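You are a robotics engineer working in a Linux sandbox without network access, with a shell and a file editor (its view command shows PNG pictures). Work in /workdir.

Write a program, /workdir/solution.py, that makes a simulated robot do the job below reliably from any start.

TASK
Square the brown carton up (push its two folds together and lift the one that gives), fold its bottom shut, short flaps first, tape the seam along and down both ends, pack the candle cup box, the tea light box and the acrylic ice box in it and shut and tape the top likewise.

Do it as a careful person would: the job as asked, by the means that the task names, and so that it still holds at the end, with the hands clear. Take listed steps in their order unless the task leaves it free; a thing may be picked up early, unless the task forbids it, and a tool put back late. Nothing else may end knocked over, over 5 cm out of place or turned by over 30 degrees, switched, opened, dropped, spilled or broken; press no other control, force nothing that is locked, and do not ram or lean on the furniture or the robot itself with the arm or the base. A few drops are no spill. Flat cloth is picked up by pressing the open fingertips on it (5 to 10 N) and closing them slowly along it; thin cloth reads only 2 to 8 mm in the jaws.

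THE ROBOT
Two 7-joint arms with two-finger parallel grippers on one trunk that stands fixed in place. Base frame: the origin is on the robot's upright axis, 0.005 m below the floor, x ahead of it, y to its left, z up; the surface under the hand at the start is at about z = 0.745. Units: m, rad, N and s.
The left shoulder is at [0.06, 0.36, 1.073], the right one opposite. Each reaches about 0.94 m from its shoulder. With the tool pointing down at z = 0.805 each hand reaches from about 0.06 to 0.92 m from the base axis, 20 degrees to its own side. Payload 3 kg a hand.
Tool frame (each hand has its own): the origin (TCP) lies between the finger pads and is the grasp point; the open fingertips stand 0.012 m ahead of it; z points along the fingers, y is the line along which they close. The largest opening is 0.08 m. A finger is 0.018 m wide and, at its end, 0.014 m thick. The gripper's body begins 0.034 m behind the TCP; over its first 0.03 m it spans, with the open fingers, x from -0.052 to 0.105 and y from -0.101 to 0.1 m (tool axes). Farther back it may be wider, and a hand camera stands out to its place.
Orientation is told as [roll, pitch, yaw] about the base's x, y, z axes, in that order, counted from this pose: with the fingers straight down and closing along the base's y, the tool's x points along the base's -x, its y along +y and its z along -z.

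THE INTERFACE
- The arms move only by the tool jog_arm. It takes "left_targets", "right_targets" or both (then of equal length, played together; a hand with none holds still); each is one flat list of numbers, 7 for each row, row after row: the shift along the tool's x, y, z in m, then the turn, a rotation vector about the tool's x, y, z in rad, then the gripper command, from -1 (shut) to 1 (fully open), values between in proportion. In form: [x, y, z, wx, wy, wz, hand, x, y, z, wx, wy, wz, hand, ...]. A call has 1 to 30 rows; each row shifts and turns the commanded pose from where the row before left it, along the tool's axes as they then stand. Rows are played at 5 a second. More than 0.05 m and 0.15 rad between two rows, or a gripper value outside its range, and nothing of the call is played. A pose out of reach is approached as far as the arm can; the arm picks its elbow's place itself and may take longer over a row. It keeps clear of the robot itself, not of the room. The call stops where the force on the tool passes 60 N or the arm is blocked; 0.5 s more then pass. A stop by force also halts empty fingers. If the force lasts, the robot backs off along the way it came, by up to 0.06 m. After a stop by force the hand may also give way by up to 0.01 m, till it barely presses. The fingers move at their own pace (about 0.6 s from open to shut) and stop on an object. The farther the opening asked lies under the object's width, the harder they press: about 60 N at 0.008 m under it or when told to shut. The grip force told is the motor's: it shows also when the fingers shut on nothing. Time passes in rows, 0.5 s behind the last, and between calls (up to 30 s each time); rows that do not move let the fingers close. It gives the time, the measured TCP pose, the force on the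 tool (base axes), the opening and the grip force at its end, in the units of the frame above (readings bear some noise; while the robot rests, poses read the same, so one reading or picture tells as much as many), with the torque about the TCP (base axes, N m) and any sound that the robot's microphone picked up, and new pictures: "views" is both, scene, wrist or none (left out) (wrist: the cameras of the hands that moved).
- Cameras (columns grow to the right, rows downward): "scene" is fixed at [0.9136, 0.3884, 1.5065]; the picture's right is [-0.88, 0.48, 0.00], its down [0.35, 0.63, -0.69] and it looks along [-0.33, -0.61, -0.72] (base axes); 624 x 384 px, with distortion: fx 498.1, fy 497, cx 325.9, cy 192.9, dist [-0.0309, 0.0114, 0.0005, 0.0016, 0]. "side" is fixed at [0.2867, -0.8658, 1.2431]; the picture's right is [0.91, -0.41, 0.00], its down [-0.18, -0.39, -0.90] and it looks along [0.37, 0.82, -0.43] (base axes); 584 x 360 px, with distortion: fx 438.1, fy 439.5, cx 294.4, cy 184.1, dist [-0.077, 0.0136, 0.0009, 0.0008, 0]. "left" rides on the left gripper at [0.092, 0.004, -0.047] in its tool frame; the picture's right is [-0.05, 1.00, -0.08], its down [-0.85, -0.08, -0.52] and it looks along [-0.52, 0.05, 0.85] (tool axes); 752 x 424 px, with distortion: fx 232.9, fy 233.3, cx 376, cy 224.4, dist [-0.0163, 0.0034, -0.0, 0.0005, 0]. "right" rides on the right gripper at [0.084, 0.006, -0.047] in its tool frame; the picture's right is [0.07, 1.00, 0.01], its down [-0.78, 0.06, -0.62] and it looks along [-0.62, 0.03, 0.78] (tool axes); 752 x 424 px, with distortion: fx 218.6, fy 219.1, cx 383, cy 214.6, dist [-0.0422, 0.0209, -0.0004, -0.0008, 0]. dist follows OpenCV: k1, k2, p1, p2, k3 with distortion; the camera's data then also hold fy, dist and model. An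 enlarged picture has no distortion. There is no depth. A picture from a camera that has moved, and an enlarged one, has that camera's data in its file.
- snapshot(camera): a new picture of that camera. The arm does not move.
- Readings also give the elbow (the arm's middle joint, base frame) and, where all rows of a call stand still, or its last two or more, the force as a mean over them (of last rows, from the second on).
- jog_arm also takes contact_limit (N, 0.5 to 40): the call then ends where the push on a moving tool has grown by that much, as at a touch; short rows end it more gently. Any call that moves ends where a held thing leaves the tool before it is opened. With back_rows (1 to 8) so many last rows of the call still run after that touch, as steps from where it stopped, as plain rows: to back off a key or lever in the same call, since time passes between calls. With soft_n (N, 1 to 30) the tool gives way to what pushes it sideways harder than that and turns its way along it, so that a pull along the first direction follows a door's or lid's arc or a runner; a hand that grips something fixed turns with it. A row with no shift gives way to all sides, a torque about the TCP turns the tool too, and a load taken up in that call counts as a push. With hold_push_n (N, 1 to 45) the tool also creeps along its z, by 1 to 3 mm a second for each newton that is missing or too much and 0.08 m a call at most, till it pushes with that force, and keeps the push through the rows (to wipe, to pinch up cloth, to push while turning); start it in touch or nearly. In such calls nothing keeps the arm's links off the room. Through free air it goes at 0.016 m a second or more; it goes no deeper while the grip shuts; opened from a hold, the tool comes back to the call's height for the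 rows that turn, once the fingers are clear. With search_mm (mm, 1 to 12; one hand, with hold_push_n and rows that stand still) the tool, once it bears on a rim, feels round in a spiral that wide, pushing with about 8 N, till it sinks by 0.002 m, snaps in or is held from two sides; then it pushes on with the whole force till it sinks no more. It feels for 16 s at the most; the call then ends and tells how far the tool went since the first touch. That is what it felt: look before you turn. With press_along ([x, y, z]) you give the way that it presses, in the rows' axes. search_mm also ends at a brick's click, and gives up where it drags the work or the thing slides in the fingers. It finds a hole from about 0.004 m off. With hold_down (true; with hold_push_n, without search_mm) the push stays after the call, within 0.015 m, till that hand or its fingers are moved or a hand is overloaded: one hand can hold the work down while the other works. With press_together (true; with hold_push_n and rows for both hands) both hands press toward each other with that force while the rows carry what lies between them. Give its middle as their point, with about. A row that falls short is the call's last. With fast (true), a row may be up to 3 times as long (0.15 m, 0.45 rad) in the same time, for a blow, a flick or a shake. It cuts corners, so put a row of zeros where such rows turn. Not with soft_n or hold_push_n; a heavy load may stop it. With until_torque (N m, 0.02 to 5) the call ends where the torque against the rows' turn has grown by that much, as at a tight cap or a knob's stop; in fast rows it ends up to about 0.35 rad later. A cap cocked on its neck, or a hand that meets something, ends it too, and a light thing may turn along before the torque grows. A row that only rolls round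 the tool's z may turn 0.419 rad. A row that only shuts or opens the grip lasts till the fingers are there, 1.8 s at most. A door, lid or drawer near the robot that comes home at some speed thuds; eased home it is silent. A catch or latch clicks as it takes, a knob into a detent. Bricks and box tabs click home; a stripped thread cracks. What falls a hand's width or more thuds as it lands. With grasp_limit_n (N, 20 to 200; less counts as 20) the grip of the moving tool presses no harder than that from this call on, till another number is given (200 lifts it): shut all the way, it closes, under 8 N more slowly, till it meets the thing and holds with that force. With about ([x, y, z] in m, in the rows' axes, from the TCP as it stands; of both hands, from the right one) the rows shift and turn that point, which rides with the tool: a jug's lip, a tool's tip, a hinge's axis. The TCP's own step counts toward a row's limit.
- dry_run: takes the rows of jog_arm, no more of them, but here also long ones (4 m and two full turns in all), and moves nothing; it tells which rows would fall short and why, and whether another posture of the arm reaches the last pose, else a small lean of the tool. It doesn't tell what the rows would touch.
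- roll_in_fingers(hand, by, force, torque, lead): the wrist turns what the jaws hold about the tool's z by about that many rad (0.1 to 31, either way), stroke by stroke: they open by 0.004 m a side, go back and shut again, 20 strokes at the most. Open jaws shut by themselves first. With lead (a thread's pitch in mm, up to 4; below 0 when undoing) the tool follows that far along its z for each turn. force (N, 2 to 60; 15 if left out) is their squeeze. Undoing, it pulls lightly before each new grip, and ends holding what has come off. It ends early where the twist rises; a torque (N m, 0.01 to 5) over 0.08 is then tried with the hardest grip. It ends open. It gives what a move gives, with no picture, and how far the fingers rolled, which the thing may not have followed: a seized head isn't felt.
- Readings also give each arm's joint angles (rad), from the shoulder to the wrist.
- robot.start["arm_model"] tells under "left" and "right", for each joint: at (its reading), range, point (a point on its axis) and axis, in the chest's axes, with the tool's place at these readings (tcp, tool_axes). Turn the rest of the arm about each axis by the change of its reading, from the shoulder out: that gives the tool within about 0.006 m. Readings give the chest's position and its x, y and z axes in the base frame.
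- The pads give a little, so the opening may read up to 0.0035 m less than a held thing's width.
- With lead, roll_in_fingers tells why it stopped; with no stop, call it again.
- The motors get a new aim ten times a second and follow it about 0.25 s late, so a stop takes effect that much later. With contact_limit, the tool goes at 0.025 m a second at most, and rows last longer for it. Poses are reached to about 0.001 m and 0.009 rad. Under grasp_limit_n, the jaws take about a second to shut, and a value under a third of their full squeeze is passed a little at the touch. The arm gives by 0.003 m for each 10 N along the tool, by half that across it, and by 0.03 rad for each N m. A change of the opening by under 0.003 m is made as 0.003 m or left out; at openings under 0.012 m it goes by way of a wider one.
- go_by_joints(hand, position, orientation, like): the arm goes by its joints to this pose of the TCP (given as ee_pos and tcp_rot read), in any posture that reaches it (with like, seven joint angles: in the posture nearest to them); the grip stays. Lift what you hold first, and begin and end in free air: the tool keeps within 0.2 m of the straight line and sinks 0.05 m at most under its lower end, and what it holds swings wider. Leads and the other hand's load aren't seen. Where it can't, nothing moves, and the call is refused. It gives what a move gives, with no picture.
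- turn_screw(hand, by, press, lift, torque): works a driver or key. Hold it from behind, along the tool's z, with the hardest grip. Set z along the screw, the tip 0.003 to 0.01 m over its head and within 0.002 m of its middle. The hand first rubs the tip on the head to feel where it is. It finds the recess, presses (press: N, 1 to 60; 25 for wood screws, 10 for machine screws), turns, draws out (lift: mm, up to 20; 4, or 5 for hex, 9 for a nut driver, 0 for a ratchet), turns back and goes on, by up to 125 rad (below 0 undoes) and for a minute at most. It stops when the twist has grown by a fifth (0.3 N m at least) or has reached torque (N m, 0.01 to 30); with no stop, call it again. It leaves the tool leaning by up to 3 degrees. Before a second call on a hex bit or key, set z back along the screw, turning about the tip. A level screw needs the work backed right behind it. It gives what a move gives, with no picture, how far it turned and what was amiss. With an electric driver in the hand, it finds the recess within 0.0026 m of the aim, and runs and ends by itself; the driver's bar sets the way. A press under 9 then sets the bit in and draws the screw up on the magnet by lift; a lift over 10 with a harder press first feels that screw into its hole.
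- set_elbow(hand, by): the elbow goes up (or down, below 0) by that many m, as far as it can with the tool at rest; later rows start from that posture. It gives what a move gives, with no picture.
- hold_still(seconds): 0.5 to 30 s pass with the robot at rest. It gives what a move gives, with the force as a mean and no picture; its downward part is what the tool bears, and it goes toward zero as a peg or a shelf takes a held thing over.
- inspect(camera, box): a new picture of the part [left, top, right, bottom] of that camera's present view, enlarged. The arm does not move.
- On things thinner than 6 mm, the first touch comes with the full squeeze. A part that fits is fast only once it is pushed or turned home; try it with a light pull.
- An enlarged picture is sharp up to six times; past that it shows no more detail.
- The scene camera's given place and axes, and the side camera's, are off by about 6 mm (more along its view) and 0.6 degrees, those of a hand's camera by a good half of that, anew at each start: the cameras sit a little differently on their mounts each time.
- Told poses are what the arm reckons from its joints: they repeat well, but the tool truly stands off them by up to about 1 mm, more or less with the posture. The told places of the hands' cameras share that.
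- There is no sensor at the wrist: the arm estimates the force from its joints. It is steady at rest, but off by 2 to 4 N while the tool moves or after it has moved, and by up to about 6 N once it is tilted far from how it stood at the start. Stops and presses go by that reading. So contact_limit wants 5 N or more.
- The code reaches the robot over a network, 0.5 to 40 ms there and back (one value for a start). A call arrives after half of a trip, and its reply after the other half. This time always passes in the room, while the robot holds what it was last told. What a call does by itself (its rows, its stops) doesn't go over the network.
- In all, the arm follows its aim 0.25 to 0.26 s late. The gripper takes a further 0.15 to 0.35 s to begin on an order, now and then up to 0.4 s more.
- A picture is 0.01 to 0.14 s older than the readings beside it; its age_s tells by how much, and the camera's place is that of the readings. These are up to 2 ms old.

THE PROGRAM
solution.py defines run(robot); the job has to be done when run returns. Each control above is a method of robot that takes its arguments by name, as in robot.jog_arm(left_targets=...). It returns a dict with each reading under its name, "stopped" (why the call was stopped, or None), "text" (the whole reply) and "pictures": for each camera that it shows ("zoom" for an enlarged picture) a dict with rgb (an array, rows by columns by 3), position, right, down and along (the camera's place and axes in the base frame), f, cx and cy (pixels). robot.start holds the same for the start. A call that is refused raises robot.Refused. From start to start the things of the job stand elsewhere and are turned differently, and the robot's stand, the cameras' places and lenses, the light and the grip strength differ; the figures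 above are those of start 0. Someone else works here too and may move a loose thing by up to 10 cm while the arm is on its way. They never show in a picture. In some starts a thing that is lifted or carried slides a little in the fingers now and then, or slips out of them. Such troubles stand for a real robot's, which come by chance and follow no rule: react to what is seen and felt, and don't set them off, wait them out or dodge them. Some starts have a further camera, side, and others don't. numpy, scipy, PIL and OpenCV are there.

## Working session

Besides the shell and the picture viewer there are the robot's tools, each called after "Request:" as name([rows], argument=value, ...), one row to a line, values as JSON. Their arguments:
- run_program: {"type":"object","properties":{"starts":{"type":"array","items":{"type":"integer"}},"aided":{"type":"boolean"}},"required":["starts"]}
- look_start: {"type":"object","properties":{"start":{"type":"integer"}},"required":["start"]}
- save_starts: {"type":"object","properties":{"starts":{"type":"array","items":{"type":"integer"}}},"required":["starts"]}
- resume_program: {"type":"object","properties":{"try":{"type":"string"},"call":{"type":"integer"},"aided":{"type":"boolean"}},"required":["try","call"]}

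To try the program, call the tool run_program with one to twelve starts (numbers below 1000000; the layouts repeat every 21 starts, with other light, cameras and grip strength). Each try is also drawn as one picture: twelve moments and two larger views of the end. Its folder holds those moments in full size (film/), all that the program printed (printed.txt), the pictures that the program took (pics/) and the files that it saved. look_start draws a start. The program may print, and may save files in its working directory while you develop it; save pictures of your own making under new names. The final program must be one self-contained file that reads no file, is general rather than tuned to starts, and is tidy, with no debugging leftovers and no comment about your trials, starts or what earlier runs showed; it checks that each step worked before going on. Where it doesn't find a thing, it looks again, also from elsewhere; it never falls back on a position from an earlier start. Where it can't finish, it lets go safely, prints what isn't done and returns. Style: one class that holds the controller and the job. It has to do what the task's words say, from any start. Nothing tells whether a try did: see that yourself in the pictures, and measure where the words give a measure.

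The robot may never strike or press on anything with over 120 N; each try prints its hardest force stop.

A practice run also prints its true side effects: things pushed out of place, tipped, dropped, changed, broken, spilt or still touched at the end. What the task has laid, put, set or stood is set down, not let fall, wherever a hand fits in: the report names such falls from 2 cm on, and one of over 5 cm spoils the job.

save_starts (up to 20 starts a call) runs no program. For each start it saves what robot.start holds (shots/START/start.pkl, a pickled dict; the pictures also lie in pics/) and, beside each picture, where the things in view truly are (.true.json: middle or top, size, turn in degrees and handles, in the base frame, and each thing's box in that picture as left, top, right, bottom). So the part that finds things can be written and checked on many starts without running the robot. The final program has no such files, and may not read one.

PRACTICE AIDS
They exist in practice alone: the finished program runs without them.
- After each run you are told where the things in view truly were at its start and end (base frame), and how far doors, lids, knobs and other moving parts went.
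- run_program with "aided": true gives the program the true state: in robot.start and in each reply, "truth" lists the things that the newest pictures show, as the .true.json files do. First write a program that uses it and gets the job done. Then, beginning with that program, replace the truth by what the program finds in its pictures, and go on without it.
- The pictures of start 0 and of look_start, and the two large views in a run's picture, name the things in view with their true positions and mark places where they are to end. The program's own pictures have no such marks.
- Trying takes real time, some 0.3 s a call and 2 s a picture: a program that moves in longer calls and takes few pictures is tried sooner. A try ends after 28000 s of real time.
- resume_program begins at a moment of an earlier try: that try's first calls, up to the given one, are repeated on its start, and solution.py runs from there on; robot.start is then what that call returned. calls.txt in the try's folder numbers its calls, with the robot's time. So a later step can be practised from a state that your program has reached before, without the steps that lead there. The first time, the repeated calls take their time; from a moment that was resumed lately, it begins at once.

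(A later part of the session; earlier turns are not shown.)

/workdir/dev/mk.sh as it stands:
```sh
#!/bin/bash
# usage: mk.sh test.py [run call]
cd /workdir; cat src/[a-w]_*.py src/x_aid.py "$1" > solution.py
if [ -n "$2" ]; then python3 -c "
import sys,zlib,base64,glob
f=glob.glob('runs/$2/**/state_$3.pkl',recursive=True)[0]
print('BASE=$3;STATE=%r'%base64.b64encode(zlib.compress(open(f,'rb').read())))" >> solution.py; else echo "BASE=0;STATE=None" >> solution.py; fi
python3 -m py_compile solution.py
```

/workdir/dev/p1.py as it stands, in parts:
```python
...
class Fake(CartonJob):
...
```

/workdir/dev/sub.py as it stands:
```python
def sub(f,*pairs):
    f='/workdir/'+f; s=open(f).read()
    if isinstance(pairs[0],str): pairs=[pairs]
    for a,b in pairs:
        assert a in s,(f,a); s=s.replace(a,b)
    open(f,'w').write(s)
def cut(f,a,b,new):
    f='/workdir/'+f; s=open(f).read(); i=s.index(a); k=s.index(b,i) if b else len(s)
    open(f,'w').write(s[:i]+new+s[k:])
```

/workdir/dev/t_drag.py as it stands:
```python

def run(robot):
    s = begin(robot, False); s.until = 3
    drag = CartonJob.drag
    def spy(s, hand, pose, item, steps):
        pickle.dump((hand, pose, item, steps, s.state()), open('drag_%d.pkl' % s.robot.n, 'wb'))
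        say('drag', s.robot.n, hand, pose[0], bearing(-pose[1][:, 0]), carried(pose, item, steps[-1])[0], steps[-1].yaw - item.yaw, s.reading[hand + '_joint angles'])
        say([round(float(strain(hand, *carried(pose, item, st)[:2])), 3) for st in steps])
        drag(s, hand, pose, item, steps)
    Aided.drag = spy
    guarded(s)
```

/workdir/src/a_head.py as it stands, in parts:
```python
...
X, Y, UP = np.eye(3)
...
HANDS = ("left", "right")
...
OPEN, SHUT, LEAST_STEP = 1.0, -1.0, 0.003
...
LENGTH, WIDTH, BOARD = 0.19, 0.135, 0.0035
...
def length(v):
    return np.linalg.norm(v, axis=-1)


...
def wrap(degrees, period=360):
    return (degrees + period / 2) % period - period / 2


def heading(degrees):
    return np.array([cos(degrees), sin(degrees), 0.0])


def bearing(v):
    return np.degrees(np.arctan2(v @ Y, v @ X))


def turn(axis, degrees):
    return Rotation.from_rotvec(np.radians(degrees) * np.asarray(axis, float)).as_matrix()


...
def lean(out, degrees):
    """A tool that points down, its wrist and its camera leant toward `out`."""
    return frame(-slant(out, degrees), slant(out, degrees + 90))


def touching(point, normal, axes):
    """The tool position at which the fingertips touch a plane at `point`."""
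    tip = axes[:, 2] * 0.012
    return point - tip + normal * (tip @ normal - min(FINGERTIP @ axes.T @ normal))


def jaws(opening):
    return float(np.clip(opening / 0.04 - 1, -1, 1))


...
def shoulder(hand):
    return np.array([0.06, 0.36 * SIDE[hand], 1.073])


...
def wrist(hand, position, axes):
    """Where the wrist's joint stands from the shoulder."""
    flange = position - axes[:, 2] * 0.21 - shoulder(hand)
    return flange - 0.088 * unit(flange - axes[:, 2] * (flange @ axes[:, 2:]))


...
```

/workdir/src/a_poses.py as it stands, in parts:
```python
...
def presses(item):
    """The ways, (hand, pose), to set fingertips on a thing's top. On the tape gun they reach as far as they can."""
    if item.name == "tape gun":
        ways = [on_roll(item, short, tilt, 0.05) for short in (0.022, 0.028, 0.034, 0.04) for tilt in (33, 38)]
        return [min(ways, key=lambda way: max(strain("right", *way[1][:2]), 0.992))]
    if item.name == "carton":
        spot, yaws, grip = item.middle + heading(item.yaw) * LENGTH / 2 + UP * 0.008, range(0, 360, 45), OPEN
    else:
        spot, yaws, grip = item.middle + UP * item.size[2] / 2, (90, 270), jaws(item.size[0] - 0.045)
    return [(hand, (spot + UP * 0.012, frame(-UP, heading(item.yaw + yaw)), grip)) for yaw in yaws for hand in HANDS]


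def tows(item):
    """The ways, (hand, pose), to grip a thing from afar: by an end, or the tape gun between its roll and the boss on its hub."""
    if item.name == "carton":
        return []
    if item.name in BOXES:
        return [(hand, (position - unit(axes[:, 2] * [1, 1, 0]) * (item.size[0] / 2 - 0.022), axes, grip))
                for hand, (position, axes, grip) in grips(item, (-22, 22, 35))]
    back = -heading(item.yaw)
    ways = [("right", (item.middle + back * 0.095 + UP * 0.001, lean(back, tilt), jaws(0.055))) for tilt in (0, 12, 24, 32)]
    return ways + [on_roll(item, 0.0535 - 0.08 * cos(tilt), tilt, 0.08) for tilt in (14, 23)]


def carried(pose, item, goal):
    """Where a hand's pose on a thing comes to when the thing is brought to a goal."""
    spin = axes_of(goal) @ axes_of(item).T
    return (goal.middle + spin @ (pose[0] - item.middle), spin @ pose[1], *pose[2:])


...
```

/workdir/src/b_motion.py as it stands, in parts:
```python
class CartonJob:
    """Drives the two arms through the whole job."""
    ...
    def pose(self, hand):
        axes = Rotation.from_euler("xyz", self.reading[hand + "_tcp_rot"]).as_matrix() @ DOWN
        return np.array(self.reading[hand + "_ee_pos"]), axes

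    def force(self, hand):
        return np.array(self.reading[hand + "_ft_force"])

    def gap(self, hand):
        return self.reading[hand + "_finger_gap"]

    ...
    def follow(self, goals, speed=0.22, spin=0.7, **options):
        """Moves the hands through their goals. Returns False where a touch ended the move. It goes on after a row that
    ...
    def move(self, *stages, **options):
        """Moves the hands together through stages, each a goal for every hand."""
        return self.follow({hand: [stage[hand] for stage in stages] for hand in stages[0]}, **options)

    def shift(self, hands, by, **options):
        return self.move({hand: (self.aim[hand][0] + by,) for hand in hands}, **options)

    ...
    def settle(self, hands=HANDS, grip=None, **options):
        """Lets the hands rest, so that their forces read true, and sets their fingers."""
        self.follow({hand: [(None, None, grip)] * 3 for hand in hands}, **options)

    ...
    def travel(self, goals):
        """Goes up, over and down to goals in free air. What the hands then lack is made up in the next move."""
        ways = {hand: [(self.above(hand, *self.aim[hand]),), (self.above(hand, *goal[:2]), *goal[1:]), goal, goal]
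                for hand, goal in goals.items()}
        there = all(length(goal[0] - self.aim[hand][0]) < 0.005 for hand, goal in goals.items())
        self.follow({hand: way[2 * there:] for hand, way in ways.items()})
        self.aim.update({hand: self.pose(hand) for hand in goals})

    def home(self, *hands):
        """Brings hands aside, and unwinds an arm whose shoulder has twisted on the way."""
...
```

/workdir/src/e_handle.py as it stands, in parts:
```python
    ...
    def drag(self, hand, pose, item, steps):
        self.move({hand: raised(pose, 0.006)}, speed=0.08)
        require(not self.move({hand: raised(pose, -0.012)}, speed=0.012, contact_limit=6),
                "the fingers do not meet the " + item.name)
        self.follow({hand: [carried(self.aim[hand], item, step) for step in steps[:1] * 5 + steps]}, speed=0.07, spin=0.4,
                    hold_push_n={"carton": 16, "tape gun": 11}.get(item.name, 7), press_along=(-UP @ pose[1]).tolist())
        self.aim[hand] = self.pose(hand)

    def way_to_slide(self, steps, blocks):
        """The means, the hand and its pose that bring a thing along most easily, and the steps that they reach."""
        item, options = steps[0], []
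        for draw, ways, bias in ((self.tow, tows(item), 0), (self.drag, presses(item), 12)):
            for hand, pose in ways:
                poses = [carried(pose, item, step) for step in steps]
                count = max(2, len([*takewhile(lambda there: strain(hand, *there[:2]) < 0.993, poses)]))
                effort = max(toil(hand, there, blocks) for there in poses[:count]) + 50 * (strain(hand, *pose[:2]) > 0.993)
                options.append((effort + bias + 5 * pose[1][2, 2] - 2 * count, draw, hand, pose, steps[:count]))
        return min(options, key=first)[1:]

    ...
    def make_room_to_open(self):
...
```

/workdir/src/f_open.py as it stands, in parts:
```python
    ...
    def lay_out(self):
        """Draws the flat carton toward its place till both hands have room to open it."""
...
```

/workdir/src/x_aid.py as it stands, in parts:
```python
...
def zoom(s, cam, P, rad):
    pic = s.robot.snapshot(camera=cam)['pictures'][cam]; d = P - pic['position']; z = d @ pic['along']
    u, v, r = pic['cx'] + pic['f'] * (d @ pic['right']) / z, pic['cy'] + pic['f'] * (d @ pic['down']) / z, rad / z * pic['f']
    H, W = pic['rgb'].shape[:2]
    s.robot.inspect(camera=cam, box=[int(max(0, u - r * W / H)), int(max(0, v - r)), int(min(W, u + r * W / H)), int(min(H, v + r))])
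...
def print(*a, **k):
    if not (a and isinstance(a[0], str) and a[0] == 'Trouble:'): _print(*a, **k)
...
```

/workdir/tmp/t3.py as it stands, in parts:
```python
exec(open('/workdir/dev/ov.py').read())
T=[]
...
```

Request:
resume_program(try="118_start119", call=72)

```text
start 119: the program ran to its end; ended at 204 s after 2 calls; force stops 1, the hardest at 108 N; side effects: carton back is still touched; carton back top is still touched; picture: runs/120_start119/film.png
truly, at the start (base frame, m): brown carton middle [0.459, -0.099, 0.744], turned -120.0 degrees; candle cup box middle [0.45, 0.085, 0.764], turned 69.0 degrees; brown carton inside top [0.42, -0.077, 0.814], turned -120.0 degrees; tea light box middle [0.356, 0.135, 0.762], turned -171.0 degrees; acrylic ice box middle [0.643, 0.102, 0.763], turned -143.0 degrees; brown carton left top flap middle [0.543, -0.117, 0.751], turned to 0.0 degrees (shut 90.0, open 0.0); brown carton front top flap middle [0.532, -0.142, 0.744], turned to 0.0 degrees (shut 90.0, open 0.0); brown carton back top flap middle [0.464, -0.259, 0.753], turned to 0.0 degrees (shut 90.0, open 0.0); brown carton right top flap middle [0.446, -0.281, 0.747], turned to -0.0 degrees (shut 90.0, open 0.0); brown carton left wall middle [0.473, -0.076, 0.751], turned to 2.0 degrees (shut 90.0, open 0.0); brown carton back wall middle [0.39, -0.216, 0.753], turned to 178.0 degrees (shut 90.0, open 0.0); brown carton right wall middle [0.376, -0.24, 0.747], turned to 2.0 degrees (shut 90.0, open 0.0); red tape gun middle [0.474, -0.435, 0.772], turned 13.0 degrees; leaflet middle [0.835, -0.234, 0.875], turned -74.0 degrees; brown carton left bottom flap middle [0.403, -0.034, 0.751], turned to 0.0 degrees (shut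 90.0, open 0.0); brown carton front bottom flap middle [0.385, -0.056, 0.744], turned to 0.0 degrees (shut 90.0, open 0.0)
truly, at the end (base frame, m): brown carton middle [0.459, -0.098, 0.744], turned -120.0 degrees; candle cup box middle [0.798, 0.175, 0.764], turned 10.0 degrees; brown carton inside top [0.42, -0.076, 0.814], turned -120.0 degrees; tea light box middle [0.641, -0.241, 0.762], turned -171.0 degrees; acrylic ice box middle [0.296, 0.176, 0.763], turned 157.0 degrees; brown carton back wall middle [0.391, -0.215, 0.753], turned to 178.0 degrees (shut 90.0, open 0.0); brown carton right wall middle [0.376, -0.239, 0.747], turned to 2.0 degrees (shut 90.0, open 0.0); brown carton back top flap middle [0.464, -0.258, 0.753], turned to 0.2 degrees (shut 90.0, open 0.0); brown carton back bottom flap middle [0.317, -0.172, 0.753], turned to 0.0 degrees (shut 90.0, open 0.0); brown carton right top flap middle [0.447, -0.28, 0.747], turned to -0.0 degrees (shut 90.0, open 0.0); brown carton right bottom flap middle [0.307, -0.197, 0.747], turned to -0.0 degrees (shut 90.0, open 0.0); brown carton left wall middle [0.473, -0.075, 0.751], turned to 2.0 degrees (shut 90.0, open 0.0); brown carton front top flap middle [0.532, -0.141, 0.744], turned to 0.0 degrees (shut 90.0, open 0.0); brown carton front bottom flap middle [0.385, -0.055, 0.744], turned to 0.0 degrees (shut 90.0, open 0.0); brown carton left top flap middle [0.543, -0.116, 0.751], turned to 0.0 degrees (shut 90.0, open 0.0); brown carton left bottom flap middle [0.403, -0.033, 0.751], turned to 0.0 degrees (shut 90.0, open 0.0)
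truly, parts that move: brown carton left top flap turns from 90 (shut) to 0 (open) degrees: 0 at the start, 0 to 0 on the way, 0 at the end; brown carton front top flap turns from 90 (shut) to 0 (open) degrees: 0 at the start, 0 to 0 on the way, 0 at the end; brown carton back top flap turns from 90 (shut) to 0 (open) degrees: 0 at the start, 0 to 0.2 on the way, 0.2 at the end; brown carton right top flap turns from 90 (shut) to 0 (open) degrees: -0 at the start, -0 to -0 on the way, -0 at the end; brown carton left wall turns from 90 (shut) to 0 (open) degrees: 2 at the start, 2 to 2 on the way, 2 at the end; brown carton back wall turns from 90 (shut) to 0 (open) degrees: 178 at the start, 178 to 178 on the way, 178 at the end; brown carton right wall turns from 90 (shut) to 0 (open) degrees: 2 at the start, 2 to 2 on the way, 2 at the end; brown carton left bottom flap turns from 90 (shut) to 0 (open) degrees: 0 at the start, 0 to 0 on the way, 0 at the end
start 201.8 [ 0.4135 -0.1836  0.7667] [0.002 0.    1.038] [-0.054, 0.374, 0.36, 2.646, -0.726, 0.194, -0.038] [ 0.5 -0.3  2.9] stopped in row 4 (right hand): the force on the tool changed by as much as was asked; the 
down 202.8 [ 0.4136 -0.1836  0.7665] [0.    0.    1.038] [-0.051, 0.375, 0.354, 2.646, -0.73, 0.19, -0.035] [-3.  -2.  18.9] 
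error 203.7 [ 0.4148 -0.1782  0.7667] [0.002 0.003 1.049] [-0.049, 0.379, 0.368, 2.635, -0.721, 0.204, -0.044] [-0.6  1.2  3.7] stopped in row 3 (right hand): the force on the tool passed its limit at 108 N (the readin
```

```bash
cd /workdir && cat > dev/t_drag2.py <<'E'

def run(robot):
    s = CartonJob(robot); s.leaflet = None; h = 'right'
    def tell(tag): print(tag, round(s.reading['time'], 1), s.pose(h)[0], np.round(s.reading[h + '_tcp_rot'], 3), s.force(h), s.reading[h + '_moment'], s.gap(h), (s.reading['stopped'] or '')[:90])
    tell('start'); p, R = s.pose(h)
    d = np.array([0.0326, 0.0984, 0])
    s.shift([h], UP * -0.005, speed=0.02); tell('down')
    try:
        for k in range(1, 9):
            s.move({h: (p - UP * 0.005 + d * k / 40, turn(UP, 9.7 * k / 40) @ R)}, speed=0.07, spin=0.4); tell(k)
    except RuntimeError as e:
        tell('error')
    zoom(s, 'scene', np.array([0.4, -0.17, 0.76]), 0.17)
    zoom(s, 'side', np.array([0.4, -0.17, 0.76]), 0.14)
E
dev/mk.sh dev/t_drag2.py
```

```text
(no output)
```

Request:
resume_program(try="118_start119", call=72)

```text
start 119: the program ran to its end; ended at 210 s after 14 calls; force stops 2, the hardest at 92 N; side effects: none; picture: runs/121_start119/film.png
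truly, at the start (base frame, m): brown carton middle [0.459, -0.099, 0.744], turned -120.0 degrees; candle cup box middle [0.45, 0.085, 0.764], turned 69.0 degrees; brown carton inside top [0.42, -0.077, 0.814], turned -120.0 degrees; tea light box middle [0.356, 0.135, 0.762], turned -171.0 degrees; acrylic ice box middle [0.643, 0.102, 0.763], turned -143.0 degrees; brown carton left top flap middle [0.543, -0.117, 0.751], turned to 0.0 degrees (shut 90.0, open 0.0); brown carton front top flap middle [0.532, -0.142, 0.744], turned to 0.0 degrees (shut 90.0, open 0.0); brown carton back top flap middle [0.464, -0.259, 0.753], turned to 0.0 degrees (shut 90.0, open 0.0); brown carton right top flap middle [0.446, -0.281, 0.747], turned to -0.0 degrees (shut 90.0, open 0.0); brown carton left wall middle [0.473, -0.076, 0.751], turned to 2.0 degrees (shut 90.0, open 0.0); brown carton back wall middle [0.39, -0.216, 0.753], turned to 178.0 degrees (shut 90.0, open 0.0); brown carton right wall middle [0.376, -0.24, 0.747], turned to 2.0 degrees (shut 90.0, open 0.0); red tape gun middle [0.474, -0.435, 0.772], turned 13.0 degrees; leaflet middle [0.835, -0.234, 0.875], turned -74.0 degrees; brown carton left bottom flap middle [0.403, -0.034, 0.751], turned to 0.0 degrees (shut 90.0, open 0.0); brown carton front bottom flap middle [0.385, -0.056, 0.744], turned to 0.0 degrees (shut 90.0, open 0.0)
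truly, at the end (base frame, m): brown carton middle [0.461, -0.092, 0.744], turned -120.0 degrees; candle cup box middle [0.798, 0.175, 0.764], turned 10.0 degrees; brown carton inside top [0.422, -0.07, 0.814], turned -120.0 degrees; tea light box middle [0.641, -0.241, 0.762], turned -171.0 degrees; acrylic ice box middle [0.296, 0.176, 0.763], turned 157.0 degrees; brown carton back wall middle [0.393, -0.209, 0.753], turned to 178.0 degrees (shut 90.0, open 0.0); brown carton right wall middle [0.38, -0.233, 0.747], turned to 2.0 degrees (shut 90.0, open 0.0); brown carton back top flap middle [0.467, -0.252, 0.753], turned to 0.1 degrees (shut 90.0, open 0.0); brown carton back bottom flap middle [0.32, -0.167, 0.753], turned to 0.0 degrees (shut 90.0, open 0.0); brown carton right top flap middle [0.45, -0.274, 0.747], turned to -0.0 degrees (shut 90.0, open 0.0); brown carton left wall middle [0.475, -0.069, 0.751], turned to 2.0 degrees (shut 90.0, open 0.0); brown carton right bottom flap middle [0.309, -0.192, 0.747], turned to -0.0 degrees (shut 90.0, open 0.0); brown carton front top flap middle [0.535, -0.135, 0.744], turned to 0.1 degrees (shut 90.0, open 0.0); brown carton front bottom flap middle [0.387, -0.05, 0.744], turned to 0.1 degrees (shut 90.0, open 0.0); brown carton left top flap middle [0.545, -0.109, 0.751], turned to 0.0 degrees (shut 90.0, open 0.0); brown carton left bottom flap middle [0.405, -0.028, 0.751], turned to 0.0 degrees (shut 90.0, open 0.0)
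truly, parts that move: brown carton left top flap turns from 90 (shut) to 0 (open) degrees: 0 at the start, 0 to 0 on the way, 0 at the end; brown carton front top flap turns from 90 (shut) to 0 (open) degrees: 0 at the start, 0 to 0.1 on the way, 0.1 at the end; brown carton back top flap turns from 90 (shut) to 0 (open) degrees: 0 at the start, 0 to 0.1 on the way, 0.1 at the end; brown carton right top flap turns from 90 (shut) to 0 (open) degrees: -0 at the start, -0 to -0 on the way, -0 at the end; brown carton left wall turns from 90 (shut) to 0 (open) degrees: 2 at the start, 2 to 2 on the way, 2 at the end; brown carton back wall turns from 90 (shut) to 0 (open) degrees: 178 at the start, 178 to 178 on the way, 178 at the end; brown carton right wall turns from 90 (shut) to 0 (open) degrees: 2 at the start, 2 to 2 on the way, 2 at the end; brown carton left bottom flap turns from 90 (shut) to 0 (open) degrees: 0 at the start, 0 to 0 on the way, 0 at the end
start 201.8 [ 0.4135 -0.1836  0.7667] [0.002 0.    1.038] [ 0.5 -0.3  2.9] [0.0, 0.12, 0.02] 0.0798 stopped in row 4 (right hand): the force on the tool changed by as much as was asked; the 
down 202.8 [ 0.4136 -0.1836  0.7665] [0.    0.    1.038] [-3.  -2.  18.9] [-0.04, 0.17, 0.0] 0.0798 
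1 203.5 [ 0.4137 -0.1835  0.7664] [0.    0.002 1.038] [-3.1 -7.2 20. ] [-0.07, 0.16, 0.09] 0.0798 
2 204.2 [ 0.4141 -0.1827  0.7668] [0.    0.007 1.044] [ -5.9 -13.5  20.3] [0.0, 0.22, 0.08] 0.0798 
3 204.9 [ 0.4147 -0.1798  0.7666] [0.    0.003 1.047] [ -6.3 -13.1  17.6] [0.14, -0.05, 0.01] 0.0798 
4 206.7 [ 0.4164 -0.1759  0.7667] [0.    0.004 1.053] [-6.2 -8.2 18.6] [-0.13, -0.06, -0.05] 0.0798 
5 207.4 [ 0.4168 -0.175   0.7665] [0.    0.002 1.054] [ -6.3 -12.2  18.4] [-0.21, -0.08, -0.11] 0.0798 
6 208.1 [ 0.4179 -0.1718  0.7666] [0.    0.003 1.058] [ -6.  -11.9  17.1] [-0.14, -0.04, 0.04] 0.0796 
7 208.8 [ 0.4192 -0.1695  0.7666] [0.    0.005 1.065] [ -4.5 -12.7  19. ] [0.14, 0.18, 0.05] 0.0796 
error 209.8 [ 0.4198 -0.1669  0.7667] [0.002 0.004 1.065] [ 0.1 -1.7  0.2] [0.08, 0.05, -0.05] 0.0798 stopped in row 1 (right hand): the force on the tool passed its limit at 92 N (the reading
```

```bash
cd /workdir && cat > dev/t_drag2.py <<'E'

def run(robot):
    s = CartonJob(robot); s.leaflet = None; h = 'right'
    def wall():
        t = robot.snapshot(camera='right')['truth']; t = {x['name']: x for x in (t.get('things', []) if isinstance(t, dict) else t)}
        return np.array(t['brown carton back wall']['centre'])
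    p, R = s.pose(h); d = np.array([0.0326, 0.0984, 0]) * 0.7; w0 = wall()
    for gap, force in ((0.05, 16), (0.08, 8), (0.05, 8), (0.05, 12), (0.08, 12), (0.05, 16), (0.08, 16)):
        for sign in (1, -1):
            s.aim[h] = s.pose(h); s.shift([h], UP * 0.03, speed=0.05); w = wall()
            q = p + (w - w0) * [1, 1, 0]; goal = p + d * (sign > 0)
            s.move({h: (q + UP * 0.03, R, jaws(gap))}); s.settle([h]); s.move({h: (q + UP * 0.006,)}, speed=0.08)
            s.move({h: (q - UP * 0.012,)}, speed=0.012, contact_limit=6)
            n0 = re.findall('stops so far.*', s.reading['text'])
            try: s.follow({h: [s.aim[h]] * 5 + [(np.r_[goal[:2], s.aim[h][0][2]], R)]}, speed=0.07, spin=0.4, hold_push_n=force, press_along=[0, 0, 1]); e = ''
            except RuntimeError as x: e = str(x)[:80]
            s.aim[h] = s.pose(h); moved = s.pose(h)[0] - q; s.shift([h], UP * 0.03, speed=0.05)
            print(gap, force, sign, 'hand', moved[:2], 'carton', (wall() - w)[:2], e, re.findall('stops so far.*', s.reading['text']))
E
dev/mk.sh dev/t_drag2.py
```

```text
(no output)
```

Request:
resume_program(try="118_start119", call=72, aided=true)

```text
start 119: the program ran to its end; ended at 330 s after 130 calls; force stops 10, the hardest at 111 N; side effects: none; picture: runs/122_start119/film.png
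truly, at the start (base frame, m): brown carton middle [0.459, -0.099, 0.744], turned -120.0 degrees; candle cup box middle [0.45, 0.085, 0.764], turned 69.0 degrees; brown carton inside top [0.42, -0.077, 0.814], turned -120.0 degrees; tea light box middle [0.356, 0.135, 0.762], turned -171.0 degrees; acrylic ice box middle [0.643, 0.102, 0.763], turned -143.0 degrees; brown carton left top flap middle [0.543, -0.117, 0.751], turned to 0.0 degrees (shut 90.0, open 0.0); brown carton front top flap middle [0.532, -0.142, 0.744], turned to 0.0 degrees (shut 90.0, open 0.0); brown carton back top flap middle [0.464, -0.259, 0.753], turned to 0.0 degrees (shut 90.0, open 0.0); brown carton right top flap middle [0.446, -0.281, 0.747], turned to -0.0 degrees (shut 90.0, open 0.0); brown carton left wall middle [0.473, -0.076, 0.751], turned to 2.0 degrees (shut 90.0, open 0.0); brown carton back wall middle [0.39, -0.216, 0.753], turned to 178.0 degrees (shut 90.0, open 0.0); brown carton right wall middle [0.376, -0.24, 0.747], turned to 2.0 degrees (shut 90.0, open 0.0); red tape gun middle [0.474, -0.435, 0.772], turned 13.0 degrees; leaflet middle [0.835, -0.234, 0.875], turned -74.0 degrees; brown carton left bottom flap middle [0.403, -0.034, 0.751], turned to 0.0 degrees (shut 90.0, open 0.0); brown carton front bottom flap middle [0.385, -0.056, 0.744], turned to 0.0 degrees (shut 90.0, open 0.0)
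truly, at the end (base frame, m): brown carton middle [0.461, -0.095, 0.744], turned -121.0 degrees; candle cup box middle [0.798, 0.175, 0.764], turned 10.0 degrees; brown carton inside top [0.422, -0.072, 0.814], turned -121.0 degrees; tea light box middle [0.641, -0.241, 0.762], turned -171.0 degrees; acrylic ice box middle [0.296, 0.176, 0.763], turned 157.0 degrees; brown carton back wall middle [0.392, -0.211, 0.753], turned to 178.0 degrees (shut 90.0, open 0.0); brown carton right wall middle [0.378, -0.235, 0.747], turned to 2.0 degrees (shut 90.0, open 0.0); brown carton back top flap middle [0.466, -0.254, 0.753], turned to 0.2 degrees (shut 90.0, open 0.0); brown carton back bottom flap middle [0.319, -0.168, 0.753], turned to 0.1 degrees (shut 90.0, open 0.0); brown carton right top flap middle [0.448, -0.276, 0.747], turned to 0.0 degrees (shut 90.0, open 0.0); brown carton right bottom flap middle [0.308, -0.194, 0.747], turned to -0.0 degrees (shut 90.0, open 0.0); brown carton left wall middle [0.475, -0.071, 0.751], turned to 2.0 degrees (shut 90.0, open 0.0); brown carton front top flap middle [0.534, -0.138, 0.744], turned to 0.1 degrees (shut 90.0, open 0.0); brown carton front bottom flap middle [0.388, -0.052, 0.744], turned to 0.1 degrees (shut 90.0, open 0.0); brown carton left top flap middle [0.545, -0.112, 0.751], turned to 0.0 degrees (shut 90.0, open 0.0); brown carton left bottom flap middle [0.405, -0.03, 0.751], turned to 0.0 degrees (shut 90.0, open 0.0)
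truly, parts that move: brown carton left top flap turns from 90 (shut) to 0 (open) degrees: 0 at the start, 0 to 0 on the way, 0 at the end; brown carton front top flap turns from 90 (shut) to 0 (open) degrees: 0 at the start, 0 to 0.1 on the way, 0.1 at the end; brown carton back top flap turns from 90 (shut) to 0 (open) degrees: 0 at the start, 0 to 0.2 on the way, 0.2 at the end; brown carton right top flap turns from 90 (shut) to 0 (open) degrees: -0 at the start, -0 to -0 on the way, 0 at the end; brown carton left wall turns from 90 (shut) to 0 (open) degrees: 2 at the start, 2 to 2 on the way, 2 at the end; brown carton back wall turns from 90 (shut) to 0 (open) degrees: 178 at the start, 178 to 178 on the way, 178 at the end; brown carton right wall turns from 90 (shut) to 0 (open) degrees: 2 at the start, 2 to 2 on the way, 2 at the end; brown carton left bottom flap turns from 90 (shut) to 0 (open) degrees: 0 at the start, 0 to 0 on the way, 0 at the end
0.05 16 1 hand [0.0029 0.0094] carton [0.001 0.002] stopped in row 3 (right hand): the force on the tool passed its limit at 111 N ( ['stops so far: 2, the hardest at 111 N']
0.05 16 -1 hand [0.0002 0.0002] carton [0. 0.]  ['stops so far: 2, the hardest at 111 N']
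0.08 8 1 hand [0.0041 0.0096] carton [0. 0.] stopped in row 3 (right hand): the force on the tool passed its limit at 60 N (t ['stops so far: 4, the hardest at 111 N']
0.08 8 -1 hand [-0.0001 -0.0003] carton [0. 0.]  ['stops so far: 4, the hardest at 111 N']
0.05 8 1 hand [0.0013 0.0046] carton [0.    0.001] stopped in row 7 (right hand): the force on the tool passed its limit at 62 N (t ['stops so far: 5, the hardest at 111 N']
0.05 8 -1 hand [-0.0003 -0.001 ] carton [ 0.    -0.001]  ['stops so far: 5, the hardest at 111 N']
0.05 12 1 hand [0.0027 0.0069] carton [0.    0.001] stopped in row 8 (right hand): the force on the tool passed its limit at 75 N (t ['stops so far: 6, the hardest at 111 N']
0.05 12 -1 hand [ 0.0005 -0.0003] carton [0. 0.]  ['stops so far: 6, the hardest at 111 N']
0.08 12 1 hand [0.0028 0.0081] carton [0.001 0.001] stopped in row 2 (right hand): the force on the tool passed its limit at 65 N (t ['stops so far: 8, the hardest at 111 N']
0.08 12 -1 hand [ 0.     -0.0012] carton [ 0.    -0.001]  ['stops so far: 8, the hardest at 111 N']
0.05 16 1 hand [0.0011 0.0054] carton [0.    0.001] stopped in row 7 (right hand): the force on the tool passed its limit at 83 N (t ['stops so far: 9, the hardest at 111 N']
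0.05 16 -1 hand [-0.0002 -0.0002] carton [0. 0.]  ['stops so far: 9, the hardest at 111 N']
0.08 16 1 hand [0.0057 0.0181] carton [0.001 0.003] stopped in row 8 (right hand): the force on the tool passed its limit at 91 N (t ['stops so far: 10, the hardest at 111 N']
0.08 16 -1 hand [-0.0006 -0.0031] carton [-0.001 -0.002]  ['stops so far: 10, the hardest at 111 N']
```

```bash
cd /workdir && cat > dev/t_drag2.py <<'E'

def run(robot):
    s = CartonJob(robot); s.leaflet = None; s.table = 0.7425
    def wall():
        t = robot.snapshot(camera='scene')['truth']; t = {x['name']: x for x in (t.get('things', []) if isinstance(t, dict) else t)}
        if 'brown carton back wall' not in t:
            t = robot.snapshot(camera=h)['truth']; t = {x['name']: x for x in (t.get('things', []) if isinstance(t, dict) else t)}
        return np.array(t['brown carton back wall']['centre'])
    h = 'right'; p, R = s.pose(h); w0 = wall(); s.shift([h], UP * 0.03, speed=0.05)
    for hand, way, tilt, dist in TESTS:
        if hand != h: s.home(h); h = hand
        w = wall(); q = p + (w - w0) * [1, 1, 0]; A = turn(heading(way + 90), tilt) @ (R if h == 'right' else turn(UP, -180) @ R)
        s.travel({h: (q + UP * 0.04, A, jaws(0.06))}); s.settle([h]); s.move({h: (q + UP * 0.015,)}, speed=0.08)
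        s.move({h: (q - UP * 0.012,)}, speed=0.012, contact_limit=6); J = s.reading[h + '_joint angles']
        try: s.follow({h: [s.aim[h]] * 5 + [(s.aim[h][0] + heading(way) * dist, A)]}, speed=0.07, spin=0.4, hold_push_n=16, press_along=(-UP @ A).tolist()); e = ''
        except RuntimeError as x: e = str(x)[:80]
        s.aim[h] = s.pose(h); moved = s.pose(h)[0] - q; s.shift([h], UP * 0.03, speed=0.05)
        print(hand, way, tilt, 'rel %.0f' % wrap(way - bearing(q - shoulder(h))), q[:2], J[4:6], 'hand %.3f carton %.3f' % (length(moved), length(wall() - w)), e[11:], re.findall('stops so far: (.*)', s.reading['text']))
TESTS = [('right', 252, 0, 0.03), ('right', 162, 0, 0.03), ('right', -18, 0, 0.03), ('right', 27, 0, 0.03), ('right', 117, 0, 0.03), ('right', 72, 12, 0.03),
         ('left', 72, 0, 0.05), ('left', 252, 0, 0.04), ('left', -57, 0, 0.04), ('left', 123, 0, 0.04), ('left', 0, 0, 0.04), ('left', 180, 0, 0.04), ('left', -57, 20, 0.04), ('left', 123, 0, 0.04)]
E
dev/mk.sh dev/t_drag2.py
```

```text
(no output)
```

Request:
resume_program(try="118_start119", call=72, aided=true)

```text
start 119: the program crashed; ended at 278 s after 55 calls; force stops 3, the hardest at 77 N; side effects: none; picture: runs/123_start119/film.png
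truly, at the start (base frame, m): brown carton middle [0.459, -0.099, 0.744], turned -120.0 degrees; candle cup box middle [0.45, 0.085, 0.764], turned 69.0 degrees; brown carton inside top [0.42, -0.077, 0.814], turned -120.0 degrees; tea light box middle [0.356, 0.135, 0.762], turned -171.0 degrees; acrylic ice box middle [0.643, 0.102, 0.763], turned -143.0 degrees; brown carton left top flap middle [0.543, -0.117, 0.751], turned to 0.0 degrees (shut 90.0, open 0.0); brown carton front top flap middle [0.532, -0.142, 0.744], turned to 0.0 degrees (shut 90.0, open 0.0); brown carton back top flap middle [0.464, -0.259, 0.753], turned to 0.0 degrees (shut 90.0, open 0.0); brown carton right top flap middle [0.446, -0.281, 0.747], turned to -0.0 degrees (shut 90.0, open 0.0); brown carton left wall middle [0.473, -0.076, 0.751], turned to 2.0 degrees (shut 90.0, open 0.0); brown carton back wall middle [0.39, -0.216, 0.753], turned to 178.0 degrees (shut 90.0, open 0.0); brown carton right wall middle [0.376, -0.24, 0.747], turned to 2.0 degrees (shut 90.0, open 0.0); red tape gun middle [0.474, -0.435, 0.772], turned 13.0 degrees; leaflet middle [0.835, -0.234, 0.875], turned -74.0 degrees; brown carton left bottom flap middle [0.403, -0.034, 0.751], turned to 0.0 degrees (shut 90.0, open 0.0); brown carton front bottom flap middle [0.385, -0.056, 0.744], turned to 0.0 degrees (shut 90.0, open 0.0)
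truly, at the end (base frame, m): brown carton middle [0.452, -0.055, 0.744], turned -121.0 degrees; candle cup box middle [0.798, 0.175, 0.764], turned 10.0 degrees; brown carton inside top [0.414, -0.032, 0.814], turned -121.0 degrees; tea light box middle [0.641, -0.241, 0.762], turned -171.0 degrees; acrylic ice box middle [0.296, 0.176, 0.763], turned 157.0 degrees; red tape gun middle [0.474, -0.435, 0.772], turned 13.0 degrees
truly, parts that move: brown carton left top flap turns from 90 (shut) to 0 (open) degrees: 0 at the start, 0 to 0 on the way, 0 at the end; brown carton front top flap turns from 90 (shut) to 0 (open) degrees: 0 at the start, 0 to 0.1 on the way, 0.1 at the end; brown carton back top flap turns from 90 (shut) to 0 (open) degrees: 0 at the start, 0 to 0 on the way, 0 at the end; brown carton right top flap turns from 90 (shut) to 0 (open) degrees: -0 at the start, -0 to -0 on the way, 0 at the end; brown carton left wall turns from 90 (shut) to 0 (open) degrees: 2 at the start, 2 to 2 on the way, 2 at the end; brown carton back wall turns from 90 (shut) to 0 (open) degrees: 178 at the start, 178 to 178 on the way, 178 at the end; brown carton right wall turns from 90 (shut) to 0 (open) degrees: 2 at the start, 2 to 2 on the way, 2 at the end; brown carton left bottom flap turns from 90 (shut) to 0 (open) degrees: 0 at the start, 0 to 0 on the way, -0 at the end
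right 252 0 rel -135 [ 0.4135 -0.1836] [-0.728, 0.195] hand 0.026 carton 0.009  []
right 162 0 rel 136 [ 0.4105 -0.1916] [-0.74, 0.202] hand 0.027 carton 0.024  []
right -18 0 rel -46 [ 0.3875 -0.1836] [-0.747, 0.154] hand 0.027 carton 0.021  ['1, the hardest at 60 N']
right 27 0 rel 1 [ 0.4075 -0.1886] [-0.735, 0.171] hand 0.011 carton 0.003 row 3 (right hand): the force on the tool passed its limit at 77 N (t ['3, the hardest at 77 N']
right 117 0 rel 91 [ 0.4095 -0.1866] [-0.724, 0.178] hand 0.027 carton 0.027  ['3, the hardest at 77 N']
right 72 12 rel 42 [ 0.3985 -0.1616] [-0.85, 0.557] hand 0.027 carton 0.024  ['3, the hardest at 77 N']
Traceback (most recent call last):
  File "solution.py", line 2051, in run
    w = wall(); q = p + (w - w0) * [1, 1, 0]; A = turn(heading(way + 90), tilt) @ (R if h == 'right' else turn(UP, -180) @ R)
  File "solution.py", line 2047, in wall
    return np.array(t['brown carton back wall']['centre'])
                    ~^^^^^^^^^^^^^^^^^^^^^^^^^^
KeyError: 'brown carton back wall'
```

```bash
cd /workdir && cp -r src old/src_ctx19a && cat > tmp/e.py <<'E'
import sys; sys.path.insert(0,'/workdir/dev')
from sub import *
cut('src/a_poses.py', '    if item.name == "carton":\n        spot, yaws, grip', 'def tows', '''    if item.name == "carton":
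        spot, grip = item.middle + heading(item.yaw) * LENGTH / 2 + UP * 0.008, OPEN
        leans = product(range(0, 360, 45), (0, -18, 18))
    else:
        spot, grip = item.middle + UP * item.size[2] / 2, jaws(item.size[0] - 0.045)
        leans = (90, 0), (270, 0)
    tools = [lean(heading(item.yaw + yaw), tilt) for yaw, tilt in leans]
    return [(hand, (touching(spot, UP, axes), axes, grip)) for axes in tools for hand in HANDS]


def leading(hand, poses):
    """How far the fingertips go ahead of the wrist's joint on their way through the poses."""
    steps = np.diff([*map(first, poses)], axis=0)
    return max((pose[0] - shoulder(hand) - wrist(hand, *pose[:2])) @ step / (length(step) + 0.001)
               for pose, step in zip(poses, steps))


''')
sub('src/e_handle.py', ('''        """The means, the hand and its pose that bring a thing along most easily, and the steps that they reach."""''',
'''        """The means, the hand and its pose that bring a thing along most easily, and the steps that they reach.
        On the carton the fingertips are to trail: pushed ahead, they dig in and chatter."""'''),
('''                options.append((effort + bias''', '''                effort += 150 * max(leading(hand, poses[:count]) - 0.02, 0) * (item.name == "carton")
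                options.append((effort + bias'''),
('"carton": 16,', '"carton": 13,'))
E
python3 tmp/e.py && sed -i 's/begin(robot, False); s.until = 3/begin(robot, True); s.until = 3/' dev/t_drag.py && dev/mk.sh dev/t_drag.py && OMP_NUM_THREADS=1 python3 dev/smoke.py && dev/mk.sh dev/t_drag.py 118_start119 64; cat dev/p1.py | head -70
```

```text
Stopped (until). Not done: squaring the carton up, and all that follows it.
83 calls
import sys,pickle,time,glob
exec(''.join(open(f).read() for f in sorted(glob.glob('src/[a-w]_*.py'))))
np.set_printoptions(precision=2,suppress=True,linewidth=200)
S=pickle.load(open('data/scenes.pkl','rb'))
def table_frame(k):
    tb,I,E=S[k]; n=min(E,key=lambda e:e[0]@heading(I[5].yaw+90)); th=bearing(-n[0])-90; R=turn(UP,-th)
    return th,R,np.array([-[o for m,o in E if (R@m)[0]<-0.9][0],-n[1],0])
def far(I): return length((I[4].middle+axes_of(I[4])@ROLL_TOP-shoulder('right'))[:2])
def synth(k):
    rng=np.random.default_rng(k); most=max(far(s[1]) for s in S[:21]) if isinstance(S,list) else max(far(S[i][1]) for i in range(21))
    while True:
        r,a,g,l=rng.integers(0,21,4); tb,_,E=pickle.loads(pickle.dumps(S[r])); th,R,o=table_frame(r); I=[]
        for n,src in enumerate((a,a,a,a,g,l)):
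            i=pickle.loads(pickle.dumps(S[src][1][n])); t2,R2,o2=table_frame(src)
            i.middle=R.T@(R2@i.middle-o2+o)+UP*(tb-S[src][0]); i.yaw=wrap(i.yaw-t2+th); i.size=BOXES.get(i.name); I.append(i)
        if far(I)<=most and all(clearance(outline(I[n]),blocks_of(I[:n]))>0.012 and all(clearance(outline(x),blocks_of([I[n]]))>0.012 for x in I[:n]) for n in (4,5)): return tb,I,E
class Fake(CartonJob):
    def __init__(s,k):
        s.table,I,s.table_edges=synth(k) if k>=1000 else pickle.loads(pickle.dumps(S[k%21])); s.boxes=I[:3]; s.carton,s.gun,s.leaflet=I[3:]; s.txt=''; [setattr(b,'size',BOXES[b.name]) for b in s.boxes]; s.table_edges.append(short_of_wall(s.leaflet,s.table_edges)); s.moves=[]; s.gone=[]
        if 20<k<1000:
            rng=np.random.default_rng(k); P=np.array([b.middle for b in s.boxes])
            while True:
                for b,p in zip(s.boxes,rng.permutation(P)): b.middle=np.r_[p[:2]+rng.uniform(-0.05,0.05,2),s.table+b.size[2]/2]; b.yaw=rng.uniform(0,180)
                if all(clearance(outline(b),blocks_of(s.others(b)))>0.018 and s.on_table(outline(b)).min()>0.03 for b in s.boxes): break
    def find(s,i): pass
    make_way=approach=withdraw=lambda s,*a,**k: None
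    def tow(s,h,p,i,st): s.how='%s%.0f'%('boss' if p[2]==1 else 'tow',np.degrees(np.arccos(-p[1][2,2])))
    def drag(s,h,p,i,st): s.how='drag'+('%.0f'%(1000*length((p[0]+p[1]@[0,-0.025,0.012]-i.middle-axes_of(i)@ROLL_TOP))) if i.name=='tape gun' else '')
    def log(s,tag,*a):
        if tag=='slid' and a[0]<0: s.how+=' !%.0f'%(1000*a[0])
    def slide(s,i,g,t='(slide)'):
        if t: g0=g; g=changed(i); CartonJob.slide(s,g,g0); t='(%s %.0fcm)'%(s.how,100*length(g.middle-i.middle))
        s.txt+=' %s%s%s'%(i.name[:3],t,'(%.2f %.2f %.0f)'%(*g.middle[:2],g.yaw) if 1<len(sys.argv)<7 else ''); s.moves.append((changed(i),g)); i.middle,i.yaw=g.middle,g.yaw
    def take(s,i,gs,*a): s.slide(i,gs[0],'')
    squared=False
    def bring_carton(s,p):
        if length((p-s.carton.middle)[:2])>0.012: s.slide(s.carton,changed(s.carton,middle=np.r_[p[:2],s.carton.middle[2]]),'')
    def set_down(s,g): pass
    def make_room(s,b): s.__dict__.setdefault('busy',b); CartonJob.make_room(s,b)
def one(k):
    j=Fake(k); t=time.time(); flat0=changed(j.carton); j.gun_home=changed(j.gun)
    try:
        j.make_room_to_open(); j.lay_out(); j.txt+=' |'; j.carton=changed(j.work.flat,angle=35.); j.fetch_gun(); j.squared=True; j.carton=j.standing(j.work.place,j.work.yaws[True],False,50.); j.txt+=' |'; j.make_room_to_tape(); j.clear_away(j.gun,j.work.whole_room); j.restore_carton(); j.txt+='' if j.free_grips(j.gun) else ' NOGUN'; j.work.room_ahead=np.zeros((0,3)); j.carton=j.standing(j.work.place,j.work.yaws[False],True,-55.); j.txt+=' |'; [(j.clear_away(b,np.zeros((0,3)),[12*('ice' not in b.name)]),j.boxes.pop(0),j.gone.append(b)) for b in j.boxes[:]]; j.carton=j.standing(j.work.place,j.work.yaws[True],True,90.); j.txt+=' |'; j.put_gun_back()
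    except RuntimeError as e: j.txt+=' !!%s'%e
    print(k,j.work.place[:2],list(j.work.yaws.values()),j.txt,'%.0fs'%(time.time()-t),flush=True)
    im=np.full((300,370,3),255,np.uint8); px=lambda P:(int((0.7-P[1])/0.004),int((1.3-P[0])/0.004))
    for n,o in j.table_edges: cv2.line(im,px(n*o+np.cross(UP,n)*2),px(n*o-np.cross(UP,n)*2),(255,0,0))
    def dr(i,c):
        for a,b in edges_of(shape(i)[0]): cv2.line(im,px(a),px(b),c)
    dr(flat0,(210,210,210))
    for a,b in j.moves: dr(a,(210,210,210)); cv2.line(im,px(a.middle),px(b.middle),(0,0,255))
    if hasattr(j.work,'flat'): dr(j.work.flat,(0,160,255))
    for i in j.others(flat0)+j.gone+[j.carton]: dr(i,(0,100,0))
    for p in j.work.whole_room[j.work.whole_room[:,2]<j.table+0.07]: cv2.circle(im,px(p),0,(255,0,255))
    for p in getattr(j,"busy",np.zeros((0,3))):
        if p[2]<j.table+0.08: cv2.circle(im,px(p),0,(255,200,0))
    cv2.putText(im,str(k),(4,16),0,0.6,(0,0,255),2); return im
if __name__=='__main__':
    from multiprocessing import Pool
    ims=Pool(2).map(one,[int(a) for a in sys.argv[1:]] or range(21),1)
    while len(ims)%6 and len(ims)>6: ims.append(ims[0]*0)
    cv2.imwrite('tmp/a.png',np.vstack([np.hstack(ims[i:i+6]) for i in range(0,len(ims),6)]))
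```

Request:
resume_program(try="118_start119", call=64, aided=true)

```text
start 119: the program ran to its end; ended at 255 s after 25 calls; force stops 0; side effects: none; picture: runs/124_start119/film.png
truly, at the start (base frame, m): brown carton middle [0.459, -0.099, 0.744], turned -120.0 degrees; candle cup box middle [0.45, 0.085, 0.764], turned 69.0 degrees; brown carton inside top [0.42, -0.077, 0.814], turned -120.0 degrees; tea light box middle [0.356, 0.135, 0.762], turned -171.0 degrees; acrylic ice box middle [0.643, 0.102, 0.763], turned -143.0 degrees; brown carton left top flap middle [0.543, -0.117, 0.751], turned to 0.0 degrees (shut 90.0, open 0.0); brown carton front top flap middle [0.532, -0.142, 0.744], turned to 0.0 degrees (shut 90.0, open 0.0); brown carton back top flap middle [0.464, -0.259, 0.753], turned to 0.0 degrees (shut 90.0, open 0.0); brown carton right top flap middle [0.446, -0.281, 0.747], turned to -0.0 degrees (shut 90.0, open 0.0); brown carton left wall middle [0.473, -0.076, 0.751], turned to 2.0 degrees (shut 90.0, open 0.0); brown carton back wall middle [0.39, -0.216, 0.753], turned to 178.0 degrees (shut 90.0, open 0.0); brown carton right wall middle [0.376, -0.24, 0.747], turned to 2.0 degrees (shut 90.0, open 0.0); red tape gun middle [0.474, -0.435, 0.772], turned 13.0 degrees; leaflet middle [0.835, -0.234, 0.875], turned -74.0 degrees; brown carton left bottom flap middle [0.403, -0.034, 0.751], turned to 0.0 degrees (shut 90.0, open 0.0); brown carton front bottom flap middle [0.385, -0.056, 0.744], turned to 0.0 degrees (shut 90.0, open 0.0)
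truly, at the end (base frame, m): brown carton middle [0.477, -0.002, 0.744], turned -112.0 degrees; candle cup box middle [0.798, 0.175, 0.764], turned 10.0 degrees; brown carton inside top [0.436, 0.015, 0.814], turned -112.0 degrees; tea light box middle [0.641, -0.241, 0.762], turned -171.0 degrees; acrylic ice box middle [0.296, 0.176, 0.763], turned 157.0 degrees; brown carton back wall middle [0.434, -0.109, 0.819], turned to 148.6 degrees (shut 90.0, open 0.0); brown carton back bottom flap middle [0.355, -0.077, 0.819], turned to 0.0 degrees (shut 90.0, open 0.0); brown carton back top flap middle [0.513, -0.14, 0.819], turned to 0.0 degrees (shut 90.0, open 0.0); brown carton right wall middle [0.42, -0.144, 0.78], turned to 31.4 degrees (shut 90.0, open 0.0); brown carton right bottom flap middle [0.345, -0.114, 0.78], turned to -0.0 degrees (shut 90.0, open 0.0); brown carton left bottom flap middle [0.417, 0.064, 0.783], turned to 0.0 degrees (shut 90.0, open 0.0); brown carton right top flap middle [0.495, -0.175, 0.78], turned to -0.0 degrees (shut 90.0, open 0.0); brown carton left wall middle [0.492, 0.034, 0.783], turned to 31.4 degrees (shut 90.0, open 0.0); brown carton front bottom flap middle [0.399, 0.03, 0.744], turned to 0.1 degrees (shut 90.0, open 0.0); brown carton left top flap middle [0.567, 0.003, 0.783], turned to 0.0 degrees (shut 90.0, open 0.0); brown carton front top flap middle [0.556, -0.034, 0.744], turned to 0.0 degrees (shut 90.0, open 0.0)
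truly, parts that move: brown carton left top flap turns from 90 (shut) to 0 (open) degrees: 0 at the start, 0 to 0 on the way, 0 at the end; brown carton front top flap turns from 90 (shut) to 0 (open) degrees: 0 at the start, 0 to 0 on the way, 0 at the end; brown carton back top flap turns from 90 (shut) to 0 (open) degrees: 0 at the start, 0 to 0 on the way, 0 at the end; brown carton right top flap turns from 90 (shut) to 0 (open) degrees: -0 at the start, -0 to -0 on the way, -0 at the end; brown carton left wall turns from 90 (shut) to 0 (open) degrees: 2 at the start, 2 to 86.7 on the way, 31.4 at the end; brown carton back wall turns from 90 (shut) to 0 (open) degrees: 178 at the start, 93.3 to 178 on the way, 148.6 at the end; brown carton right wall turns from 90 (shut) to 0 (open) degrees: 2 at the start, 2 to 86.7 on the way, 31.4 at the end; brown carton left bottom flap turns from 90 (shut) to 0 (open) degrees: 0 at the start, 0 to 0 on the way, 0 at the end
Stopped (until). Not done: squaring the carton up, and all that follows it.
```

```bash
cd /workdir && cut -c1-220 runs/124_start119/log.txt; cat > tmp/d.py <<'E'
src=open('/workdir/dev/p1.py').read().split("def one(k)")[0]
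exec(src)
def drag(s,h,p,i,st): s.how='drag %s tilt%.0f lead%.0f n%d'%(h[0],np.degrees(np.arccos(-p[1][2,2]+-1e-12)),1000*leading(h,[carried(p,i,x) for x in st]),len(st))
Fake.drag=drag
def one(k):
    j=Fake(k)
    try: j.make_room_to_open(); j.txt=''; j.lay_out()
    except RuntimeError as e: j.txt+=' !!%s'%e
    print(k,j.txt,flush=True)
from multiprocessing import Pool
Pool(2).map(one,range(21),1)
E
OMP_NUM_THREADS=1 python3 tmp/d.py
```

```text
67 found: carton off [ 3. -2.  0.] yaw -0.0 ang 2.0 support 0.43
70 approach: carton off [ 3. -2.  0.] yaw 0.0 ang 2.0 | there off [ 1. -0.  0.] yaw 0.2 ang 2.0 | gain 0.00 support 0.35
drag 70 left [ 0.4135 -0.1835  0.7664] 149.52677901575737 [ 0.4462 -0.0848  0.7664] 9.620310530883984 [0.45, 0.77, 0.592, 1.792, -0.602, 0.763, -2.316]
[0.913, 0.905, 0.904, 0.904, 0.903, 0.903]
  [72] ['stopped in row 5 (left hand)']
73 slid: 0.0449 L[-2.5 -8.3 13.7] R[ 0.5 -0.5  1.5] | 
76 found: carton off [ 3. -2.  0.] yaw -0.0 ang 2.0 support 0.44
78 approach: carton off [ 3. -2.  0.] yaw -0.0 ang 2.0 | there off [4. 1. 0.] yaw -0.2 ang 2.0 | gain 0.00 support 0.32
84 opened:  L[0.4 3.3 2.4] R[-1.3 -6.5  6.3] | 
89 found: carton off [-2. -1.  0.] yaw -0.4 ang 32.0 support 0.48 twist left 0.66
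== 89 step 3 open_up t=255
0 
1  car(drag r tilt0 lead15 n9 13cm)
2  car(drag r tilt0 lead19 n6 11cm)
3  car(drag r tilt0 lead-73 n5 5cm)
4  car(drag r tilt0 lead-8 n8 10cm)
5  car(drag r tilt0 lead-28 n5 7cm)
7  car(drag r tilt0 lead-26 n8 16cm)
6  car(drag r tilt0 lead-53 n10 6cm)
8  car(drag r tilt0 lead-9 n11 20cm)
9  car(drag r tilt0 lead-42 n9 21cm)
10  car(drag l tilt0 lead-84 n10 13cm)
11  car(drag r tilt0 lead-56 n8 6cm)
12  car(drag r tilt0 lead-48 n11 11cm)
13  car(drag l tilt18 lead-102 n13 22cm)
14  car(drag l tilt0 lead-44 n6 10cm)
15  car(drag r tilt0 lead-43 n10 19cm)
16  car(drag r tilt0 lead1 n6 11cm)
17  car(drag r tilt18 lead17 n10 3cm)
18  car(drag r tilt18 lead-11 n7 13cm)
19  car(drag r tilt18 lead13 n6 13cm)
20  car(drag r tilt0 lead-38 n8 17cm)
```

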